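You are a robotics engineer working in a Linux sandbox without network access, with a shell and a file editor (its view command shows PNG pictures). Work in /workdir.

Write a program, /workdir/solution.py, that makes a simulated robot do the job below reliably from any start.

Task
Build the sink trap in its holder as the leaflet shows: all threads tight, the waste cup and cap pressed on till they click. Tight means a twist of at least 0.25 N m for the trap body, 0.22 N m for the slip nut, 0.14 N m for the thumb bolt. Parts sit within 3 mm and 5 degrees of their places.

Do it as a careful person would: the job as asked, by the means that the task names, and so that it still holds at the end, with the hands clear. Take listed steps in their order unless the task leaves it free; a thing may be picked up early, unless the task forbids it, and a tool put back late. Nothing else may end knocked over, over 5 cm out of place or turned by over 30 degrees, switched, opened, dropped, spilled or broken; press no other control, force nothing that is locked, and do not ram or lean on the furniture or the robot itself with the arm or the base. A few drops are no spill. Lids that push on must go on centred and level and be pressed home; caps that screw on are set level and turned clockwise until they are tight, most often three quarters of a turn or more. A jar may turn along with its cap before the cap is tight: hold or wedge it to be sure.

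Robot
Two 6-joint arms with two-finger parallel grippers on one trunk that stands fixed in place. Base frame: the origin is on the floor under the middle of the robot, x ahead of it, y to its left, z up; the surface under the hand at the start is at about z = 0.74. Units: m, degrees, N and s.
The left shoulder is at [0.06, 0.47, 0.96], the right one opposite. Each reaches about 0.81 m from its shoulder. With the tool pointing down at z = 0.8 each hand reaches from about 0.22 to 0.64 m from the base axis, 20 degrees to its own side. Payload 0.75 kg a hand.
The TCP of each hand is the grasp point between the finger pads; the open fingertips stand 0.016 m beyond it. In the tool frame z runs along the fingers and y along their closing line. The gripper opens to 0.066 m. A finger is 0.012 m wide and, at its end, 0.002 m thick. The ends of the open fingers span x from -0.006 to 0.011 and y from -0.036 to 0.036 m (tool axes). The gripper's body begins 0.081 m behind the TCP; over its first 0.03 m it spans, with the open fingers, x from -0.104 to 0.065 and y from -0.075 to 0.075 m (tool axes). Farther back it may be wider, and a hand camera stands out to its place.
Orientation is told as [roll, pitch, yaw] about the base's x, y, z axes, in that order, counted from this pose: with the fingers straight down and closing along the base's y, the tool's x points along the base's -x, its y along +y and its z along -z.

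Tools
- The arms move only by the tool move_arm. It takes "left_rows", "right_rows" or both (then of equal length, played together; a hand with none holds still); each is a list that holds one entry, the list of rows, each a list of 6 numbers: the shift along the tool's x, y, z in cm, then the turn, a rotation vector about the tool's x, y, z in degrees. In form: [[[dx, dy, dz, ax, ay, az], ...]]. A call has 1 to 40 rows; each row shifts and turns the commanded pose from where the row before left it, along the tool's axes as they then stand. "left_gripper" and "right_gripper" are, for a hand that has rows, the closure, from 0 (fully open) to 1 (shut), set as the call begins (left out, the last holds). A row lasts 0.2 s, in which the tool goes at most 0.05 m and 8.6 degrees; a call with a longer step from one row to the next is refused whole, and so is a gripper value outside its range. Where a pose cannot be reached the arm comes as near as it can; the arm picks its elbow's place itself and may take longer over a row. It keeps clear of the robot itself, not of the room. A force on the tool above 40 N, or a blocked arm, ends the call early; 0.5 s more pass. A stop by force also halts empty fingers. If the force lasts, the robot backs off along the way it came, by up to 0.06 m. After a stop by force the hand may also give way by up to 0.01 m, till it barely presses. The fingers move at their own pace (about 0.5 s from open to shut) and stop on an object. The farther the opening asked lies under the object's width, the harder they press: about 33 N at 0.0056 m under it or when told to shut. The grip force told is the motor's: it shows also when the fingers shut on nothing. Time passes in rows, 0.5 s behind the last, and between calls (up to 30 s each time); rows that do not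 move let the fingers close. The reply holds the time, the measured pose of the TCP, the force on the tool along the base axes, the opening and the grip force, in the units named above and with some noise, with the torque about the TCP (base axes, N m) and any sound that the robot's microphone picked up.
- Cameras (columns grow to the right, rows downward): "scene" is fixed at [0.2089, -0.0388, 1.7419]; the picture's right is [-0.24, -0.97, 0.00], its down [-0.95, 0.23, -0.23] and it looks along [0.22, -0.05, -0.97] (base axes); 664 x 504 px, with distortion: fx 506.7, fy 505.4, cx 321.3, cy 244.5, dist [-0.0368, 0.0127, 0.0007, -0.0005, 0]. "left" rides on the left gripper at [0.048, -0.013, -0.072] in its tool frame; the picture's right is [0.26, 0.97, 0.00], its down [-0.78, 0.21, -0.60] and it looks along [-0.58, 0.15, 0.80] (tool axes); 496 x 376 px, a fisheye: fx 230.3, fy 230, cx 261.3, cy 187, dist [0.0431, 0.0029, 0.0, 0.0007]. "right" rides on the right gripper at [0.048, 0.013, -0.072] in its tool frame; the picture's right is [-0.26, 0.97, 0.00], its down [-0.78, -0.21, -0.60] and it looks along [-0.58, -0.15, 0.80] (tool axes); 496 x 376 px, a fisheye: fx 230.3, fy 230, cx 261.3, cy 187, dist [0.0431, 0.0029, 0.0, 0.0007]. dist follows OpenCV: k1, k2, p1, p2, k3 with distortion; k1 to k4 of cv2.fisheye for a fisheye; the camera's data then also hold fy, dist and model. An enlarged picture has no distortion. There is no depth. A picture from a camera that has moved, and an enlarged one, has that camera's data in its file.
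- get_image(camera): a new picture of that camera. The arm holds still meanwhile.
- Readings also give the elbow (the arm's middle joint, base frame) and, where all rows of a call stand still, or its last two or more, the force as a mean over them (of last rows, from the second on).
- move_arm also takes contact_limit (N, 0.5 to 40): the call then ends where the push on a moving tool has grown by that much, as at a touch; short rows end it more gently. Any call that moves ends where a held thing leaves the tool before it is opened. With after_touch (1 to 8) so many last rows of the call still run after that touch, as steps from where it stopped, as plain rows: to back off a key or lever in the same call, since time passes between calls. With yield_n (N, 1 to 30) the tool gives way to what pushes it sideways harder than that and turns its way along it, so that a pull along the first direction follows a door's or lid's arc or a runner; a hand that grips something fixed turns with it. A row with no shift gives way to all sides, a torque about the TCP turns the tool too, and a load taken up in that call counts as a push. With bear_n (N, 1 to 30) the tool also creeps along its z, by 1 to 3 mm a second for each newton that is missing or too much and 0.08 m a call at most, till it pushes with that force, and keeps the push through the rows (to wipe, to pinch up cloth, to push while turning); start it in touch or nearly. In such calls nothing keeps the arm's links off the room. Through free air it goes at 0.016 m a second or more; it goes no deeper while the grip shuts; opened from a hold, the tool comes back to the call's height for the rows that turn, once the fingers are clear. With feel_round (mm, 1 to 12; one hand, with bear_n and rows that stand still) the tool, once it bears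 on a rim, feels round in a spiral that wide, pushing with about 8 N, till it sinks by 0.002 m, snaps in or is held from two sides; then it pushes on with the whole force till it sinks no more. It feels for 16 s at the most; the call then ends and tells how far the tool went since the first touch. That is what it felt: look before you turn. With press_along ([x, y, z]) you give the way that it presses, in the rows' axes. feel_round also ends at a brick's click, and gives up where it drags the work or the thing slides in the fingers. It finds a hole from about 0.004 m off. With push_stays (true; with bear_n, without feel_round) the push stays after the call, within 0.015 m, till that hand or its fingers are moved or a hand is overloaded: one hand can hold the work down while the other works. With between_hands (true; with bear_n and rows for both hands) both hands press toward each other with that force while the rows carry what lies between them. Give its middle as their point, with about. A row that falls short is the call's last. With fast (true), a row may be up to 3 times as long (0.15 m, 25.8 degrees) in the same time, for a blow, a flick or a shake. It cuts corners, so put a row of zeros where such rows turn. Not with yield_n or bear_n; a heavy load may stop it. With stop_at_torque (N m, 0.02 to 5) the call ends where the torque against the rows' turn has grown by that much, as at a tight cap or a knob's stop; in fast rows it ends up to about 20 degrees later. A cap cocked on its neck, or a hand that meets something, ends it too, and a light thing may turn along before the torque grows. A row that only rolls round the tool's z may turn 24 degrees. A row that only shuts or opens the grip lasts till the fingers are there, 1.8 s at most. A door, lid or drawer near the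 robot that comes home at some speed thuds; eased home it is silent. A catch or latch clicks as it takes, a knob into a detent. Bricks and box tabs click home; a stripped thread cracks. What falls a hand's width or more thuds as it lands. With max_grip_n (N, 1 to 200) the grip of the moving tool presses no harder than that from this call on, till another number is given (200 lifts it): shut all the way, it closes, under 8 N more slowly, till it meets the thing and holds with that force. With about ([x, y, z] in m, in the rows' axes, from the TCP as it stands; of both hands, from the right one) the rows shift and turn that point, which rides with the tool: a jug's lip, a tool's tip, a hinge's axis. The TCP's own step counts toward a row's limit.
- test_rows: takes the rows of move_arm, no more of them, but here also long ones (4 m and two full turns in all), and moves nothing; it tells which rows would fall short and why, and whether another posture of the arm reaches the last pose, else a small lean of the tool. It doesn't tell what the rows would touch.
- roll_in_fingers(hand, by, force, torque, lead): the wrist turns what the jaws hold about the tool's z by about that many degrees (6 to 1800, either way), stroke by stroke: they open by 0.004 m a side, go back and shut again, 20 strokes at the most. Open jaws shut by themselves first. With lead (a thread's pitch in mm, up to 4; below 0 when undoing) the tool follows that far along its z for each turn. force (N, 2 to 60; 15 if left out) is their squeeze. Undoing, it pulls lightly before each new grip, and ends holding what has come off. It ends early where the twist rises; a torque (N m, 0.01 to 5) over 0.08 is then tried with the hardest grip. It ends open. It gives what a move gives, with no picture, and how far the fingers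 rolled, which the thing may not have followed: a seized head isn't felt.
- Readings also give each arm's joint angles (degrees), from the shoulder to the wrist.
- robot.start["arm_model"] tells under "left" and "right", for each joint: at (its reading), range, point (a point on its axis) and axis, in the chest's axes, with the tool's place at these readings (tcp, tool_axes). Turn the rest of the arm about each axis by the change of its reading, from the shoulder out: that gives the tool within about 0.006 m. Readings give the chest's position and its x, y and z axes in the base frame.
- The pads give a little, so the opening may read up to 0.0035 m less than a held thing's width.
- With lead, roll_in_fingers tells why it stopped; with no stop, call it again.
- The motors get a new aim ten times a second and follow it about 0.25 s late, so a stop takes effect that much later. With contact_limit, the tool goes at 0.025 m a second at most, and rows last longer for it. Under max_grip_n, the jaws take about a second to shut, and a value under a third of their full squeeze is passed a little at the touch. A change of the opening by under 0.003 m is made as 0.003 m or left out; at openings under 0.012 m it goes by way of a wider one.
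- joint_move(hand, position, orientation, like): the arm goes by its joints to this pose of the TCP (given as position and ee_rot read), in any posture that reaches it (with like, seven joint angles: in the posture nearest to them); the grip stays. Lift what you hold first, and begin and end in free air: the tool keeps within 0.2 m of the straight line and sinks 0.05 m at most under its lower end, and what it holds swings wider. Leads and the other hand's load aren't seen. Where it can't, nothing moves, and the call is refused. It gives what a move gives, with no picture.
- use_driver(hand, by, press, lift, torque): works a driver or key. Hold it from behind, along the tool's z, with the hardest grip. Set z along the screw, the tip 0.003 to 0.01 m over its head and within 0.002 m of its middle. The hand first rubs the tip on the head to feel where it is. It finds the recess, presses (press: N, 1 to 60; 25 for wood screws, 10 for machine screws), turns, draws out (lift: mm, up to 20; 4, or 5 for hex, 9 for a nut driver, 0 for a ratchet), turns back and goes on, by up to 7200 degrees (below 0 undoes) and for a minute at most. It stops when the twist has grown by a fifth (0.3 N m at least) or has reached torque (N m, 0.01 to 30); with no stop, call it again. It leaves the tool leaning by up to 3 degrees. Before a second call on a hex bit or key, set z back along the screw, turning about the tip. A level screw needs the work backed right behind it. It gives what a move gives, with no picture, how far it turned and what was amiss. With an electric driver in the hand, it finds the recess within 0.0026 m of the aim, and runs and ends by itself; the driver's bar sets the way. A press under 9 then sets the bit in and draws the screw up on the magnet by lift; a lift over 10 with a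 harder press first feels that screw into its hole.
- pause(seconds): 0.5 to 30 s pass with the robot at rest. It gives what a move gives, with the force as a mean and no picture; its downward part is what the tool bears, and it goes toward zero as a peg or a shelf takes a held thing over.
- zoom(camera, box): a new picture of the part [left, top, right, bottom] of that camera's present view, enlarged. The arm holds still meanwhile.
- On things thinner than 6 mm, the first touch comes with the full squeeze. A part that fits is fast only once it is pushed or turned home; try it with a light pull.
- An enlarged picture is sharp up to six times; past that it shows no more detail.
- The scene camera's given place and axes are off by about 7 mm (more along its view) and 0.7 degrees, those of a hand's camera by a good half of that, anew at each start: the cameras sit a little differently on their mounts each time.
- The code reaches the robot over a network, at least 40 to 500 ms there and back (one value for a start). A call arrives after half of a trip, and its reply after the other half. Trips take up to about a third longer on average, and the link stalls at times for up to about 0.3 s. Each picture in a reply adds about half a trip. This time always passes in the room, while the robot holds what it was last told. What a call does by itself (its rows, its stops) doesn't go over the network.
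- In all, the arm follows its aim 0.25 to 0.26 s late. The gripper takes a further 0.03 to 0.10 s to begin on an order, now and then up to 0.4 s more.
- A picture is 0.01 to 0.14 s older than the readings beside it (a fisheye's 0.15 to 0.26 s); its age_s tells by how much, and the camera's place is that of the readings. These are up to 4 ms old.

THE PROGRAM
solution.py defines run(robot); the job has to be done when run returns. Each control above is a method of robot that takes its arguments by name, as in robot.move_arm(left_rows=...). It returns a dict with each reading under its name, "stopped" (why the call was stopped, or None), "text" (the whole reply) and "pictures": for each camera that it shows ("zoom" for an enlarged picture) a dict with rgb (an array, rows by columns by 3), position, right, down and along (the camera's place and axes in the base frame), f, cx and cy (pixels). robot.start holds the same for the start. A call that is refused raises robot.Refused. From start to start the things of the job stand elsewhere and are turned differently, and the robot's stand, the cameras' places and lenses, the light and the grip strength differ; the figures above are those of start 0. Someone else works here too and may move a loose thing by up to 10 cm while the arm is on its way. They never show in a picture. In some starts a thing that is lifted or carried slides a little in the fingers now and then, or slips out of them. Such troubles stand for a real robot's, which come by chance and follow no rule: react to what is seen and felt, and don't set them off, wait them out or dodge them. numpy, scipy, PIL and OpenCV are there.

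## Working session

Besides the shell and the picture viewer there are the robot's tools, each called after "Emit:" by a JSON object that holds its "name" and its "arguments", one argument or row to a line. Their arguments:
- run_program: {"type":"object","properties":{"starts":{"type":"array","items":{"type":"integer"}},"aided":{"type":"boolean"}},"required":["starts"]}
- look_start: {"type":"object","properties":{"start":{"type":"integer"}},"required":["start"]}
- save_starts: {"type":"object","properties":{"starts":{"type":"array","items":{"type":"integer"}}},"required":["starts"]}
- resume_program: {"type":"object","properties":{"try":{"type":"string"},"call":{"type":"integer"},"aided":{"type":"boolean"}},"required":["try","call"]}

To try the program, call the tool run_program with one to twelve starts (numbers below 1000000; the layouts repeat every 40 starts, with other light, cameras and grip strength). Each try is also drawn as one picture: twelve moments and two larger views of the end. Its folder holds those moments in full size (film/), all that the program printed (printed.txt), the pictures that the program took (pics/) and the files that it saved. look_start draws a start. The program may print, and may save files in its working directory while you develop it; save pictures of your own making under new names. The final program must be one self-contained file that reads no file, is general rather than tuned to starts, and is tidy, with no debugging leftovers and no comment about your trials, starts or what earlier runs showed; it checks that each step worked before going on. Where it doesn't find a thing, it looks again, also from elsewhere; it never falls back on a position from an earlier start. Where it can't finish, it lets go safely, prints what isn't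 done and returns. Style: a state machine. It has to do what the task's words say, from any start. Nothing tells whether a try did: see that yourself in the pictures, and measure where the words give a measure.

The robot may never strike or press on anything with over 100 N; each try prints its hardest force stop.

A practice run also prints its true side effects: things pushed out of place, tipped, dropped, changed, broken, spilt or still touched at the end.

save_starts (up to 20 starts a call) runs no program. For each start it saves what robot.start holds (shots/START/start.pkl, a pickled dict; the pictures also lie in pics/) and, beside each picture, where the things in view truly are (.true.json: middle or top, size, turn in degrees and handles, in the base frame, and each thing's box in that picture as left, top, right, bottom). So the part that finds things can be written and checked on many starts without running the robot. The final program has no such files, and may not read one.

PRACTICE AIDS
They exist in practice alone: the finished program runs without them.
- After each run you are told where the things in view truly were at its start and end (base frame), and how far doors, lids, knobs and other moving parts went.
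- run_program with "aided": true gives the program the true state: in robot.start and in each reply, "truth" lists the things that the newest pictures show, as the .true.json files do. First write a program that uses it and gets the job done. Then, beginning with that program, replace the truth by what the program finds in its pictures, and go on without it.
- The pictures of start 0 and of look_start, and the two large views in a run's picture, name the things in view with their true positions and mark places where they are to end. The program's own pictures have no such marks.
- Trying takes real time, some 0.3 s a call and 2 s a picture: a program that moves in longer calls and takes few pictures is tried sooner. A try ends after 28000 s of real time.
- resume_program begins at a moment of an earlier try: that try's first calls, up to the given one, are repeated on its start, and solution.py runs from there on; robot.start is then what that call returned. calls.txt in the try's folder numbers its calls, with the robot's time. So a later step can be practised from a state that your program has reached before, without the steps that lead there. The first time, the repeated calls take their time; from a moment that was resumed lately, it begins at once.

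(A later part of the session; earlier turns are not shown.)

```bash
cd /workdir; cat src/d_arm.py
```

```text
# -------------------------------------------------------------------------------------------- arms

FULL_OPENING = 0.066
JOINT_STIFFNESS = np.array([145, 190, 270, 30, 130, 15])  # N m per radian of lag behind the aim
# Each joint lags behind its aim by: a bias, a share of its gravity torque, and friction the way it moves.
LAG_GUESS = DEG * np.array([(0, 0, 0.14), (-0.4, -0.125, 1.02), (-0.15, 0, 0.38),
                            (-0.05, -0.3, 0.17), (-0.1, -0.1, 0.14), (0, 0, 0.12)])
LAG_DOUBT = DEG * np.array([(0.15, 0, 0.02), (0.3, 0.03, 0.05), (0.2, 0.03, 0.04),
                            (0.2, 0.3, 0.03), (0.2, 0.2, 0.03), (0.2, 0, 0.03)])
LAG_NOISE = DEG * np.array([0.08, 0.13, 0.2, 0.25, 0.15, 0.3])
# The hand is off from its readings by: joint offsets, a twist of the whole scene, and a local rest.
SCENE_PIVOT = np.array([0.5, -0.05, BOARD_TOP])
OFFSET_DOUBT = np.r_[DEG * np.array([1, 1.5, 2, 3, 2.5, 2.5]), DEG * np.array([0.1, 0.1, 0.6]),
                     MM * np.array([10, 10, 2]), [0.4 * DEG] * 3, [1.5 * MM] * 3]
HAND_BOX = (70, 0, 450, 260)
FINGER_BOX = (130, 80, 390, 300)


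class Link:
    """The calls to the robot, with its newest readings and the sounds that it reported."""

    def __init__(self, robot):
        self.robot, self.readings, self.sounds = robot, robot.start, []

    def call(self, control, **arguments):
        try:
            reply = getattr(self.robot, control)(**arguments)
        except self.robot.Refused as refusal:
            raise Setback(f"{control} was refused: {refusal}") from None
        if "left_position" in reply:
            self.readings = reply
        self.sounds += [line for line in reply["text"].splitlines() if line.startswith("heard")]
        return reply

    def zoom(self, camera, box):
        return View.of(self.call("zoom", camera=camera, box=[float(edge) for edge in box])["pictures"]["zoom"])


class Arm:
    """One soft arm. It learns how far its joints lag, and from pictures where its hand truly is."""

    def __init__(self, link, side):
        self.link, self.side = link, side
        self.aim = self.joints
        self.lag_model = LAG_GUESS.copy()
        self.lag_spread = np.array([np.diag(doubt ** 2) for doubt in LAG_DOUBT])
        self.offsets = np.zeros(18)
        self.offset_spread = np.diag(OFFSET_DOUBT ** 2)
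        self.last_seen_at = self.joints
        self.mount = inverse(self.told_pose) @ View.of(link.robot.start["pictures"][side]).pose
        self.calibrated = self.has_bearings = False
        self.load = None  # the Thing in the hand, with its pose in the tool frame

    # What the readings say

    def reading(self, name):
        return self.link.readings[f"{self.side}_{name}"]

    @property
    def width(self):
        return self.reading("width")

    @property
    def told_pose(self):
        roll, pitch, yaw = np.radians(self.reading("ee_rot"))
        return shift(*self.reading("position")) @ rz(yaw) @ ry(pitch) @ rx(roll) @ POINTING_DOWN

    @property
    def joints(self):
        """The joint readings, with the digits that rounding took restored from the told pose."""
        coarse = np.radians(np.delete(self.reading("joint angles"), 2)) * JOINT_SIGNS[self.side]
        rest = np.nan_to_num(wrap(backward(self.side, self.told_pose) - coarse))
        return coarse + np.clip(rest, -0.06 * DEG, 0.06 * DEG)

    @property
    def twist_felt(self):
        """The torque on the hand about the upright through its pad."""
        arm = self.told_pose[:3, :3] @ PAD
        return (self.reading("ft_torque") - np.cross(arm, self.reading("ft_force")))[2]

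    # Where the hand truly is

    def corrections(self):
        """The joint offsets, the turn and the shift that the true tool has beyond them."""
        joints, scene, local = self.offsets.reshape(3, 6)
        return joints, twisted(np.eye(4), scene, SCENE_PIVOT), twisted(np.eye(4), local * (1, 1, 1, 0, 0, 0)), local[3:]

    def tool_at(self, readings):
        """The tool's true poses at these joint readings."""
        joints, scene, turn, move = self.corrections()
        poses = forward(self.side, readings + joints)
        poses[..., :3, :3] = turn[:3, :3] @ poses[..., :3, :3]
        poses[..., :3, 3] += move
        return scene @ poses

    @property
    def tool(self):
        return self.tool_at(self.joints)

    @property
    def pad(self):
        return apply(self.tool, PAD)

    def solve(self, tools):
        """The joint readings at which the tool truly has these poses."""
        joints, scene, turn, move = self.corrections()
        poses = inverse(scene) @ tools
        poses[..., :3, :3] = turn[:3, :3].T @ poses[..., :3, :3]
        poses[..., :3, 3] -= move
        return backward(self.side, poses) - joints

    def camera_doubt(self):
        """How the camera's pose hangs on the offsets, whose spread grows with the way since the last look."""
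        way = abs(self.joints - self.last_seen_at)
        self.last_seen_at = self.joints
        drift = np.r_[(0.006 * way) ** 2, np.zeros(6), OFFSET_DOUBT[12:] ** 2 * min(1.0, 0.05 + way.sum() / 2)]
        self.offset_spread += np.diag(drift)
        eye = (self.tool @ self.mount)[:3, 3]
        slopes = np.c_[jacobian(self.side, self.joints + self.offsets[:6], eye),
                       lever(eye - SCENE_PIVOT), lever(eye - self.tool[:3, 3])]
        return slopes, slopes @ self.offset_spread @ slopes.T

    def correct(self, camera, spread, slopes, doubt):
        """Kalman update with the camera pose that a picture gave and the spread that it left."""
        gain = self.offset_spread @ slopes.T @ inverse(doubt)
        self.offsets += gain @ twist_between(self.tool @ self.mount, camera)
        self.offset_spread -= gain @ (doubt - spread) @ gain.T
        self.offsets[12:] += twist_between(self.tool, camera @ inverse(self.mount))

    def lose_bearings(self):
        self.offset_spread += np.diag(OFFSET_DOUBT ** 2) / 4
        self.has_bearings = False

    def calibrate(self):
        """Finds out how the camera sits on the hand, by the open fingers in its picture."""
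        mount = finger_mount(self.link.zoom(self.side, FINGER_BOX), self.mount, self.width)
        if mount is not None:
            self.mount, self.calibrated = mount, True

    def picture(self):
        view = self.link.zoom(self.side, HAND_BOX)
        view.pose = self.tool @ self.mount
        return view

    def gripper(self):
        return Thing("gripper", gripper_shape(self.width), self.tool)

    def carried(self):
        return Thing(self.load.name, self.load.shape, self.tool @ self.load.pose)

    def balls(self, joints, width, loaded=False):
        """Centres and radii of the balls that stand in for the arm at these joint readings."""
        riding = hand_balls(width)
        if loaded and self.load:
            skin = apply(self.load.pose, self.load.shape.skin[::5])
            riding = np.vstack([riding, np.c_[skin, np.zeros(len(skin))]])
        links = link_balls(self.side, joints)
        centres = np.concatenate([apply(self.tool_at(joints), riding[:, :3]), links], -2)
        return centres, np.r_[riding[:, 3], np.full(links.shape[-2], LINK_RADIUS)]

    def body(self, joints=None):
        return Thing("arm", Balls(*self.balls(self.joints if joints is None else joints, self.width)), np.eye(4))

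    # Motion

    def lag_terms(self, joints, ways):
        return np.stack(np.broadcast_arrays(1.0, gravity_torques(self.side, joints), ways), -1)

    def aim_for(self, joints, ways=0.0):
        """What to command so that the joints come to these angles, moving the given ways."""
        return joints + (self.lag_terms(joints, ways) * self.lag_model).sum(-1)

    def learn_lag(self, terms, lag, usable):
        for j in np.flatnonzero(usable):
            spread = self.lag_spread[j]
            variance = terms[j] @ spread @ terms[j] + LAG_NOISE[j] ** 2
            gain, limit = spread @ terms[j] / variance, 2 * np.sqrt(variance)
            self.lag_model[j] += gain * np.clip(lag[j] - terms[j] @ self.lag_model[j], -limit, limit)
            spread -= np.outer(gain, terms[j] @ spread)

    def jump(self, joints):
        """Goes by the robot's own joint move, after which its commanded pose is known again."""
        aim = self.aim_for(joints)
        pose = forward(self.side, aim)
        turn = pose @ POINTING_DOWN
        angles = np.arctan2(turn[2, 1], turn[2, 2]), -np.arcsin(turn[2, 0]), np.arctan2(turn[1, 0], turn[0, 0])
        self.aim = self.aim_for(self.joints)
        reply = self.link.call(
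            "joint_move", hand=self.side, position=pose[:3, 3].tolist(), orientation=np.degrees(angles).tolist(),
            like=np.insert(np.degrees(aim * JOINT_SIGNS[self.side]), 2, 0).tolist())
        if reply["stopped"]:
            self.aim = self.aim_for(self.joints)
            raise Setback(f"the {self.side} arm was stopped: {reply['stopped']}")
        self.aim = aim

    def rows_through(self, aims):
        poses = forward(self.side, np.vstack([self.aim, aims]))
        steps = inverse(poses[:-1]) @ poses[1:]
        return np.array([twist_between(np.eye(4), step) for step in steps])[:, (3, 4, 5, 0, 1, 2)] * np.repeat(
            (100, 1 / DEG), 3)

    def send(self, aims, opening=None, force=None):
        """Commands joint aims, one row each unless a step is too long. Opening and force set the grip."""
        rows = self.rows_through(aims)
        counts = np.ceil(np.maximum(norm(rows[:, :3]) / 4.6, norm(rows[:, 3:]) / 8.25) + 1e-6).astype(int)
        knots = np.vstack([self.aim, aims])
        aims = np.vstack([np.linspace(a, b, count + 1)[1:] for a, b, count in zip(knots, knots[1:], counts)])
        options = {} if opening is None else {f"{self.side}_gripper": float(np.clip(1 - opening / FULL_OPENING, 0, 1))}
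        if force is not None:
            options["max_grip_n"] = force
        for first in range(0, len(aims), 40):
            batch = aims[first:first + 40]
            options[f"{self.side}_rows"] = [self.rows_through(batch).round(5).tolist()]
            reply = self.link.call("move_arm", **options)
            self.aim = batch[-1]
            if reply["stopped"] or "out of reach" in reply["text"]:
                self.jump(self.joints)
                raise Setback(f"the {self.side} arm was stopped: {reply['stopped'] or 'out of reach'}")

    def follow(self, path, free=True, wrench=None, **grip):
        """Runs along a joint path. A free move teaches the lag; a wrench is kept up all the way."""
        start = self.joints
        steps = np.diff(path, axis=0, prepend=start[None])
        if not (np.isfinite(path).all() and path[:, 4].min() > 9 * DEG and abs(steps).max() < 45 * DEG
                and abs(path[:, (3, 5)]).max() < 173 * DEG):
            raise Setback(f"the {self.side} arm cannot follow its path")
        ways, end = np.clip(steps / (0.05 * DEG), -1, 1), path[-1]
        aims = self.aim_for(path, ways)
        if wrench is None:
            self.send([*aims, aims[-1], aims[-1], self.aim_for(end)], **grip)
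        else:
            aims += [self.give_for(joints, wrench) for joints in path]
            self.send([*aims, aims[-1]], **grip)
        self.lag_spread[:, 0, 0] += (0.01 * DEG) ** 2 + (0.003 * (end - start)) ** 2
        if free and wrench is None:
            one_way = np.cumprod(steps[::-1] * ways[-1] > 0, 0)
            moved = (((self.joints - start) * ways[-1] > 0.03 * DEG) | (abs(end - self.joints) > 0.1 * DEG)
                     | (abs((steps[::-1] * one_way).sum(0)) > DEG))
            self.learn_lag(self.lag_terms(end, ways[-1]), aims[-1] - self.joints, moved & (abs(ways[-1]) == 1))

    def give_for(self, joints, wrench):
        """How much farther to aim so that the pad exerts this torque and force."""
        return jacobian(self.side, joints, apply(forward(self.side, joints), PAD)).T @ wrench / JOINT_STIFFNESS

    def travel(self, stops, **grip):
        """Goes in straight joint lines through the stops, easing in and out."""
        stops = np.vstack([self.joints, stops])
        marks = np.r_[0, np.cumsum(abs(np.diff(stops, axis=0)).max(1) + 1e-6)]
        count = int(marks[-1] / (5 * DEG)) + 3
        along = marks[-1] * (1 - np.cos(np.pi * np.arange(1, count + 1) / count)) / 2
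        along = np.union1d(along, marks[1:-1])
        self.follow(np.array([np.interp(along, marks, angles) for angles in stops.T]).T, **grip)

    def glide(self, goal, step=8 * MM, **options):
        """Moves the tool in a straight line."""
        start = self.tool
        twist = twist_between(start, goal)
        count = int(max(norm(twist[3:]) / step, norm(twist[:3]) / (4 * DEG))) + 1
        self.follow(self.solve(np.array([twisted(start, twist * (k + 1) / count) for k in range(count)])), **options)

    def miss(self, goal):
        """How far the hand is from a pose; height counts half, and a turn counts at a finger's length."""
        return max(norm((self.pad - apply(goal, PAD)) * (1, 1, 0.5)), norm(twist_between(self.tool, goal)[:3]) * 0.06)

    def settle(self, goal, tolerance, tries=5, **options):
        """Repeats a move until the sticking joints have come close enough."""
        for _ in range(tries):
            if self.miss(goal) < tolerance:
                break
            self.glide(goal, **options)

    def squeeze(self, opening, force=200, rows=4):
        self.send([self.aim] * rows, opening=opening, force=force)

    def push_down(self, force, rows=3):
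        """Presses straight down with about this force and keeps pressing."""
        aim = self.aim_for(self.joints) + self.give_for(self.joints, np.r_[0, 0, 0, -force * UP])
        self.send([*np.linspace(self.aim, aim, 4)[1:], *[aim] * rows])

    def let_go(self, opening):
        """Takes the push off and opens the fingers."""
        self.send([self.aim_for(self.joints)] * 3, opening=opening, force=200)
```

```bash
cd /workdir; cat src/e_parts.py src/f_seeing.py
```

```text
# ------------------------------------------------------------------------------------------- parts

FROM_THE_TOP = (8, 20, 28, 36, 44, 52, 60, 68)  # angles between the fingers and the part's axis
FROM_THE_SIDE = (80, 90, 100)
FROM_THE_FOOT = (112, 124, 136, 148)


@dataclass(frozen=True)
class Grip:
    """The pad's height on the part's axis, the width that the fingers read there, and how they may come."""
    height: float
    width: float
    pitches: tuple = FROM_THE_TOP
    aside: float = 0.0

    @property
    def opening(self):
        return min((self.width + (14 if self.aside else 18)) * MM, FULL_OPENING)

    def holds(self, width):
        return abs(width - self.width * MM) < min(3.5, 0.7 * self.width) * MM

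    def tool(self, heading, pitch, flip=0.0):
        """The tool's pose in the part's frame."""
        return rz(heading) @ shift(0, self.aside * MM, self.height * MM) @ hand_pose(0.0, pitch, flip)


@dataclass(eq=False)
class Part:
    """One step of the leaflet. Heights are those of the part's foot above the board."""
    name: str
    shape: Shape
    colour: str
    joining: str  # set down, dropped over a neck, pressed or screwed
    mouth: float  # where it first meets the trap on its way down
    entry: float  # how far down it goes without force
    seat: float  # where it ends
    grips: tuple
    sides: int = 0  # in how many turns about its axis it is alike; 0 if round
    reversible: bool = False
    lying: tuple = ()  # the rolls at which it can lie on its side
    stands: bool = True
    turns: float = 0.0
    tight: float = 0.0  # N m
    steadied: bool = False  # whether the other hand must keep the part below from turning along

    @property
    def height(self):
        return self.shape.bounds[1][2]

    def middle(self, pose):
        return pose @ shift(z=self.height / 2)

    def alike(self, pose):
        """The poses that cannot be told from this one."""
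        spun = pose @ rz(circle(self.sides or 24))
        return np.vstack([spun, spun @ shift(z=self.height) @ rx(np.pi)]) if self.reversible else spun


WALL_GRIPS = (Grip(6, 2.4, aside=26.5), Grip(6, 2.4, aside=-26.5))
STEPS = (
    Part("sediment cup", SEDIMENT_CUP, "pale", "set", 28, 10, 10,
         (Grip(52.2, 47), Grip(30, 55, FROM_THE_SIDE + FROM_THE_FOOT)), sides=4),
    Part("lower sealing ring", SEALING_RING, "black", "drop", 66, 67, 54, WALL_GRIPS, reversible=True),
    Part("trap body", TRAP_BODY, "pale", "screw", 66, 66, 58,
         (Grip(64.2, 38.5), Grip(5, 55.5, FROM_THE_SIDE + FROM_THE_FOOT)), sides=1,
         lying=(90, -90), turns=3.03, tight=0.25),
    Part("dip tube", DIP_TUBE, "pale", "set", 126, 91, 91,
         (Grip(82, 31), Grip(47.5, 31, FROM_THE_SIDE)), reversible=True, lying=(0,)),
    Part("red washer", RED_WASHER, "red", "set", 186, 126, 126, (Grip(7.5, 39),), reversible=True),
    Part("slip nut", SLIP_NUT, "pale", "screw", 186, 125, 117,
         (Grip(12.7, 47.6), Grip(7.3, 47.6, FROM_THE_FOOT)), turns=3.23, tight=0.22),
    Part("waste cup", WASTE_CUP, "pale", "press", 186, 175, 171.5,
         (Grip(30.7, 55.3), Grip(26, 55.3, FROM_THE_SIDE + FROM_THE_FOOT))),
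    Part("upper sealing ring", SEALING_RING, "black", "drop", 212.5, 213.5, 209.4, WALL_GRIPS, reversible=True),
    Part("waste strainer", STRAINER, "pale", "set", 212.5, 199, 199, (Grip(17.7, 58),)),
    Part("thumb bolt", THUMB_BOLT, "gold", "screw", 203, 194, 191,
         (Grip(36.7, 18.5), Grip(26, 18.5, FROM_THE_SIDE + FROM_THE_FOOT)),
         lying=(0,), stands=False, turns=3.4, tight=0.14, steadied=True),
    Part("waste cap", WASTE_CAP, "pale", "press", 233, 226, 224, (Grip(9.2, 41),)),
)
PARTS = {part.name: part for part in STEPS}


class World:
    """Where the board, the holder, the parts that are in the trap and the loose ones are believed to be."""

    def __init__(self):
        self.board = Thing("board", BOARD, np.eye(4))
        self.holder = Thing("holder", HOLDER, np.eye(4))
        self.leaflet = Thing("leaflet", LEAFLET, np.eye(4))
        self.trap = []
        self.levels = {}  # the height above the board of each part in the trap
        self.loose = {}
        self.steadied = False  # whether a hand holds the trap

    def fittings(self):
        return Thing("fittings", BOARD_FITTINGS, self.board.pose)

    def obstacles(self, but=()):
        things = [Thing("stand", ROBOT_STAND, np.eye(4)), self.leaflet, self.holder, *self.trap, *self.loose.values()]
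        return [thing for thing in things if thing.name not in [other.name for other in but]]

    def top_near(self, point):
        """The height of the highest thing under a hand that is at this point."""
        skins = [apply(thing.pose, thing.shape.skin) for thing in (*self.trap, *self.loose.values())]
        return max(skin[norm((skin - point)[:, :2]) < 50 * MM, 2].max(initial=BOARD_TOP + 10 * MM)
                   for skin in skins + [point[None] - UP])

    def ground_level(self, points, inset=0.0, fittings=True):
        """The height of what lies under each point: the table, the board, the holder or the board's fittings."""
        level = np.full(len(points), TABLE_TOP)
        for thing in [self.board, self.holder] + [self.fittings()] * fittings:
            x, y, _ = apply(inverse(thing.pose), points).T
            for (x0, x1), (y0, y1), (_, top) in thing.shape.boxes:
                over = (x > x0 + inset) & (x < x1 - inset) & (y > y0 + inset) & (y < y1 - inset)
                level[over] = np.maximum(level[over], BOARD_TOP + top)
        return level

    def rested(self, part, pose, level_within=4):
        """The pose made level if it nearly is, and lowered or raised till the part touches the ground."""
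        middle = part.middle(pose)[:3, 3]
        if middle[2] > BOARD_TOP + 58 * MM:
            return pose
        lean = tilt_of(pose) - np.round(tilt_of(pose) / (np.pi / 2)) * np.pi / 2
        if abs(lean) < level_within * DEG:
            pose = twisted(pose, np.r_[unit(np.cross(pose[:3, 2], UP)) * lean, 0, 0, 0], middle)
        skin = apply(pose, part.shape.skin)
        return raised(pose, (self.ground_level(skin, 0.5 * MM, fittings=part.joining == "drop") - skin[:, 2]).max())

    def axis(self, but=None):
        """The trap's axis at the board's level, as its highest rigid part gives it, turned like the holder."""
        rigid = [thing for thing in self.trap if PARTS[thing.name].height > 10 * MM and thing is not but]
        if not rigid:
            return self.holder.pose
        top = max(rigid, key=lambda thing: self.levels[thing.name] + PARTS[thing.name].height)
        return top.pose @ shift(z=-self.levels[top.name]) @ rz(yaw_of(self.holder.pose) - yaw_of(top.pose))

    def put_in_trap(self, part, level, yaw):
        self.take_from_trap(part)
        axis = self.axis()
        self.trap.append(Thing(part.name, part.shape, axis @ shift(z=level) @ rz(yaw - yaw_of(axis))))
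        self.levels[part.name] = level

    def take_from_trap(self, part):
        self.trap = [thing for thing in self.trap if thing.name != part.name]

    def in_trap(self, part):
        return next((thing for thing in self.trap if thing.name == part.name), None)

    def straighten(self):
        """Stands the trap upright on its foot, as it does when left alone."""
        if self.trap and not self.steadied:
            foot = np.clip(apply(inverse(self.holder.pose), self.trap[0].pose[:3, 3]), -1.5 * MM, 1.5 * MM)
            x, y, _ = apply(self.holder.pose, foot)
            for thing in self.trap:
                thing.pose = shift(x, y, BOARD_TOP + self.levels[thing.name]) @ rz(yaw_of(thing.pose))


# ------------------------------------------------------------------------------------------ seeing

SURE_FIT, GOOD_FIT, FAIR_FIT, POOR_FIT = 0.78, 0.66, 0.5, 0.35
WORK_AREA = np.array([(-0.26, -0.40), (0.22, 0.42)])  # corners about the holder's place on the board
SCENE_CAMERA_DOUBT = (0.45, (4.5, 4.5, 7))


def stitched_view(link, corners, resolution=0.6 * MM):
    """Enlarged pictures from the scene camera, joined into one view that covers the corners."""
    plain = View.of(link.robot.start["pictures"]["scene"])
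    along = corners.mean(0) - plain.eye
    zoom = np.clip(norm(along) / resolution / plain.focal, 1, 5.5)
    right = unit(np.cross(along, np.cross(corners[1] - corners[0], along)))
    pose = shift(*plain.eye)
    pose[:3, :3] = np.c_[right, np.cross(unit(along), right), unit(along)]
    span = View(plain.rgb, zoom * plain.focal, (0, 0), pose).pixels(corners)
    width, height = np.minimum(np.ptp(span, axis=0), 2200).astype(int)
    view = View(np.zeros((height, width, 3), np.uint8), zoom * plain.focal, -span.min(0), pose)
    wanted = cv2.convexHull(plain.pixels(corners).astype(np.float32))
    first, last = np.maximum(wanted.min((0, 1)), 0), np.minimum(wanted.max((0, 1)), plain.size)
    size = plain.size / zoom
    counts = np.ceil((last - first) / (0.92 * size)).astype(int)
    deepest = np.zeros((height, width), np.uint8)
    for index in np.ndindex(*counts):
        corner = np.clip(first + (last - first) * (np.array(index) + 0.5) / counts - size / 2, 0, plain.size - size)
        box = corner + size * np.array([(0, 0), (1, 0), (1, 1), (0, 1)])
        if cv2.intersectConvexConvex(wanted, box.astype(np.float32))[0] > 0.02 * size.prod():
            tile = link.zoom("scene", [*box[0], *box[2]])
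            warp = partial(cv2.warpPerspective, M=view.projection @ inverse(tile.projection), dsize=(width, height))
            rows, columns = (np.minimum(np.arange(n), np.arange(n)[::-1]) for n in tile.rgb.shape[:2])
            depth = warp(np.minimum(np.minimum.outer(rows, columns), 255).astype(np.uint8))
            view.rgb[depth > deepest] = warp(tile.rgb, flags=cv2.INTER_CUBIC)[depth > deepest]
            deepest = np.maximum(deepest, depth)
    return view


def blue_board(view):
    """The board's rough pose, from the largest blue patch."""
    count, labels, stats, _ = cv2.connectedComponentsWithStats(view.masks["blue"].astype(np.uint8))
    if count < 2:
        raise Setback("the blue board is not in sight")
    patch = view.on_level(np.argwhere(labels == 1 + stats[1:, cv2.CC_STAT_AREA].argmax())[:, ::-1], BOARD_TOP)
    corners = cv2.boxPoints(cv2.minAreaRect(patch[:, :2].astype(np.float32))).astype(float)
    x, y = min(corners[1] - corners[0], corners[2] - corners[1], key=norm)
    return shift(*corners.mean(0), BOARD_TOP) @ rz(np.arctan(y / x)) @ shift(x=-np.mean(BOARD_OUTLINE[:2]) * MM)


def best_fit(fits, enough, rating=Fit.quality):
    """The best of the fits; they are made one by one until one is good enough."""
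    best = None
    for fit in fits:
        if best is None or rating(fit) > rating(best):
            best = fit
        if rating(best) > enough:
            break
    return best


def fit_alone(view, things, blockers, freedoms, starts=((0, 0),), scale=1.0):
    """Fits things in a view whose camera is known: where they are, then by coarse searches from the starts."""
    def fits():
        yield Fit(view, things, blockers, freedoms).refine()
        for start in starts:
            fit = Fit(view, things, blockers, freedoms)
            fit.state[0, 3:5] = start
            fit.hunt(0, rounds=6, spacing=9, scale=scale)
            yield fit.refine()
    return best_fit(fits(), SURE_FIT)


def grid(xs, ys):
    """All pairs, those nearest to the origin first."""
    pairs = np.stack(np.meshgrid(xs, ys), -1).reshape(-1, 2)
    return pairs[np.argsort(norm(pairs), kind="stable")]


def locate_board(view, world):
    """Fits the board in a scene view, and mends the view's camera pose by it."""
    freedoms = [Freedom.within([world.board], view.pose, *SCENE_CAMERA_DOUBT),
                Freedom.within([world.board], world.board.pose, (0, 0, 2), (10, 10, 0))]

    def fits():
        for _ in range(4):
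            fit = Fit(view, [world.board], [], freedoms)
            for k, scale in ((1, 1.0), (0, 1.2), (1, 0.2), (0, 0.4)):
                fit.hunt(k, rounds=5, spacing=20, scale=scale)
            yield fit.refine().refine()

    fit = best_fit(fits(), GOOD_FIT)
    if fit.quality() < FAIR_FIT:
        raise Setback("the board's outline is not clear")
    world.board.pose = fit.placed(world.board, slice(1, None))
    view.pose = inverse(fit.motion(world.board, slice(1))) @ view.pose


def locate_holder(view, world):
    """Fits the holder, and moves what stands in it along."""
    world.straighten()
    holder = world.holder
    fit = fit_alone(view, [holder], world.trap, [Freedom.within([holder], holder.pose, (0, 0, 2), (4, 4, 0))])
    if fit.quality() < GOOD_FIT:
        anywhere = Freedom.within([holder, *world.trap], holder.pose, (0, 0, 25), (40, 40, 0))
        fit = best_fit([fit, fit_alone(view, [holder], world.trap, [anywhere], grid(*[range(-3, 4)] * 2), 0.6)], 1)
    if fit.quality() < FAIR_FIT:
        raise Setback("the holder is not in sight")
    motion = fit.motion(holder)
    for thing in (holder, *world.trap):
        thing.pose = motion @ thing.pose


def locate_leaflet(view, world):
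    """Fits the leaflet that leans behind the board; unseen, it is taken to be right at the board's edge."""
    world.leaflet.pose = world.board.pose @ LEAFLET_PLACE
    behind = Freedom.within([world.leaflet], shift(*world.leaflet.pose[:3, 3]), (0.3, 1, 8), (25, 25, 1))
    fit = fit_alone(view, [world.leaflet], [], [behind], grid([0], range(-5, 6)), 0.7)
    world.leaflet.pose = fit.placed(world.leaflet) if fit.quality() > FAIR_FIT else shift(-0.03) @ world.leaflet.pose


def rest_turns(part, any_way):
    """The orientations in which a part is usually found, or all in which it can rest."""
    yaws = rz(circle(16))
    turns = list(yaws[:16 // part.sides] if part.sides else yaws[:1]) if part.stands or any_way else []
    if part.height < 25 * MM and (part.joining != "drop" or any_way):
        turns += list(rz(circle(6)) @ ry(17 * DEG))
    if any_way and not part.reversible:
        turns += [turn @ rx(np.pi) for turn in turns]
    for roll in part.lying or ((0,) if any_way and part.height > 15 * MM else ()):
        for lean in (90, 110, 76) if any_way else (90,):
            turns += list(yaws[:8 if part.reversible and lean == 90 else 16] @ ry(lean * DEG) @ rz(roll * DEG))
    return grounded(part, turns)


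def grounded(part, turns):
    """Poses of the part, turned in these ways, with its middle over the origin and its lowest point at 0."""
    centred = np.array(turns) @ shift(z=-part.height / 2)
    return raised(centred, -apply(centred, part.shape.skin)[..., 2].min(1))


def free_spots(view, world, part, area, blockers):
    """Points on the ground in an area where the view shows edges and the part's colour, and nothing known."""
    pixel = norm(apply(world.board.pose, np.r_[area.mean(0), 0]) - view.eye) / view.focal
    window = int(norm(np.subtract(*part.shape.bounds)) / pixel)
    busy, tinted = (cv2.blur(image.astype(np.float32), (window, window))
                    for image in (view.edge_map[0], view.masks[part.colour]))
    spots = np.mgrid[area[0, 0]:area[1, 0]:4 * pixel, area[0, 1]:area[1, 1]:4 * pixel].reshape(2, -1).T
    spots = apply(world.board.pose, np.c_[spots, np.zeros(len(spots))])
    spots[:, 2] = world.ground_level(spots, fittings=False)
    middles = spots + UP * min(part.height / 2, 25 * MM)
    seen = view.pixels(middles)
    places = view.index(seen)
    likely = np.flatnonzero(view.shows(seen, window / 4) & (busy.take(places, mode="clip") > 1.2 / window)
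                            & (tinted.take(places, mode="clip") > 0.04))
    likely = likely[~hidden(middles[likely], view.eye, blockers)]
    return spots[likely], places[likely], pixel


def scan(view, world, part, area, blockers, any_way):
    """Slides the part's outline over an area of the table; gives the likeliest poses, the best first."""
    spots, places, pixel = free_spots(view, world, part, area, blockers)
    size = max(0.16 * pixel * view.focal, 50 * MM)
    cells = np.floor((spots[:, :2] - spots[:, :2].min(0, initial=1)) / size) @ (1, 1000)
    turns, found = rest_turns(part, any_way), []
    for cell in np.unique(cells):
        members, moves = spots[cells == cell], places[cells == cell]
        middle = np.argmin(norm(members - members.mean(0)))
        for turn in turns:
            pose = shift(*members[middle]) @ turn
            points, tangents, _ = outline(view, [Thing(part.name, part.shape, pose)], [], 8 * MM / pixel)
            edges, core = (view.index(view.pixels(p))[:, None] + (moves - moves[middle])
                           for p in (points, apply(pose, part.shape.core[::2])))
            score = view.closeness(edges, view.normals(points, tangents), 7) - 0.4 * len(points)
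            score[view.masks[part.colour].take(core, mode="clip").mean(0) < 0.35] = 0
            for _ in range(2):
                best = score.argmax()
                if score[best] > 0:
                    found.append((score[best], shift(*members[best]) @ turn))
                score[(abs(members - members[best]) < 25 * MM).all(1)] = 0
    return [pose for _, pose in sorted(found, key=lambda entry: -entry[0])]


def fit_loose(view, world, part, pose, blockers):
    """Fits a loose part from a rough pose; gives evidence, quality and pose. A level rest is believed sooner."""
    thing, found = Thing(part.name, part.shape, pose), [(0.0, 0.0, pose)]
    for lean, starts, belief in ((8, [(0, 0)], 0.0), (6, [], 0.93), (0.7, [], 1.0)):
        thing.pose = world.rested(part, thing.pose, level_within=4 if lean > 1 else 25)
        fit = fit_alone(view, [thing], blockers, part_freedoms(thing, lean, 2.5), starts)
        thing.pose = fit.placed(thing)
        if fit.quality() < POOR_FIT:
            break
        if shows_colour(view, part, thing.pose, blockers):
            found.append((belief * (fit.weights - POOR_FIT).sum(), fit.quality(), thing.pose))
    return max(found, key=lambda entry: entry[0])


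def shows_colour(view, part, pose, blockers):
    """Whether most of the part is in sight, and has its colour there."""
    core = apply(pose, part.shape.core)
    seen = core[view.shows(view.pixels(core)) & ~hidden(core, view.eye, blockers)]
    return len(seen) > 0.4 * len(core) and view.masks[part.colour].take(view.index(view.pixels(seen))).mean() > 0.45


def part_freedoms(thing, lean, slide, rise=None):
    """A part may lean, turn, slide and rise a little (degrees and millimetres), and spin about its own axis."""
    middle = PARTS[thing.name].middle(thing.pose)
    return [Freedom.within([thing], shift(*middle[:3, 3]), (lean, lean, 7), (slide, slide, rise or 0.6 + lean / 10)),
            Freedom.within([thing], middle, (0, 0, 6), 0)]


def find_part(view, world, part, area, blockers, any_way):
    """The quality and the pose of the best fit of a part in an area, apart from all that is known."""
    known = [*world.loose.values(), *world.trap]
    blockers = [world.leaflet, world.holder, *blockers] + [Thing(t.name, t.shape.filled, t.pose) for t in known]
    tried, best = [], (0.0, 0.0, None)
    for pose in scan(view, world, part, area, blockers, any_way):
        middle = part.middle(pose)[:3, 3]
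        if sum(norm(middle - other) < 20 * MM for other in tried) < 2 + 2 * any_way:
            tried.append(middle)
            found = fit_loose(view, world, part, pose, blockers)
            if found[0] > best[0] and not overlaps(part, found[2], known):
                best = found
        if len(tried) == 8 + 6 * any_way or (len(tried) > 2 and best[1] > GOOD_FIT):
            break
    return best[1:]


def overlaps(part, pose, things):
    solids = [Thing(thing.name, thing.shape.filled, thing.pose) for thing in things]
    return np.mean(clearance(apply(pose, part.shape.core), 0, solids) < 0) > 0.15


def find_parts(view, world, parts, area, blockers=()):
    """Notes the parts that a view shows as loose. The clearest fits have the first choice of a place."""
    for any_way, bar in ((False, SURE_FIT), (False, GOOD_FIT + 0.04), (True, FAIR_FIT + 0.1)):
        missing = [part for part in parts if part.name not in world.loose]
        found = [(*find_part(view, world, part, area, blockers, any_way), part) for part in missing]
        for quality, pose, part in sorted(found, key=lambda entry: (entry[2].shape is WASTE_CAP, -entry[0])):
            if quality > bar and not overlaps(part, pose, world.loose.values()):
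                world.loose[part.name] = Thing(part.name, part.shape, pose)


def clearance(points, radii, things, enough=40 * MM):
    """For each ball (or point) the gap to the nearest of the things; wider gaps count as `enough`."""
    flat, radii = points.reshape(-1, 3), np.broadcast_to(radii, points.shape[:-1]).ravel()
    gaps = np.full(len(flat), enough)
    for thing in things:
        local, (low, high) = apply(inverse(thing.pose), flat), thing.shape.bounds
        x, y, z = np.maximum(low - local, local - high).T
        near = np.flatnonzero(np.maximum(np.maximum(x, y), z) - radii < gaps)
        gaps[near] = np.minimum(gaps[near], thing.shape.distance(local[near]) - radii[near])
    return gaps.reshape(points.shape[:-1])
```

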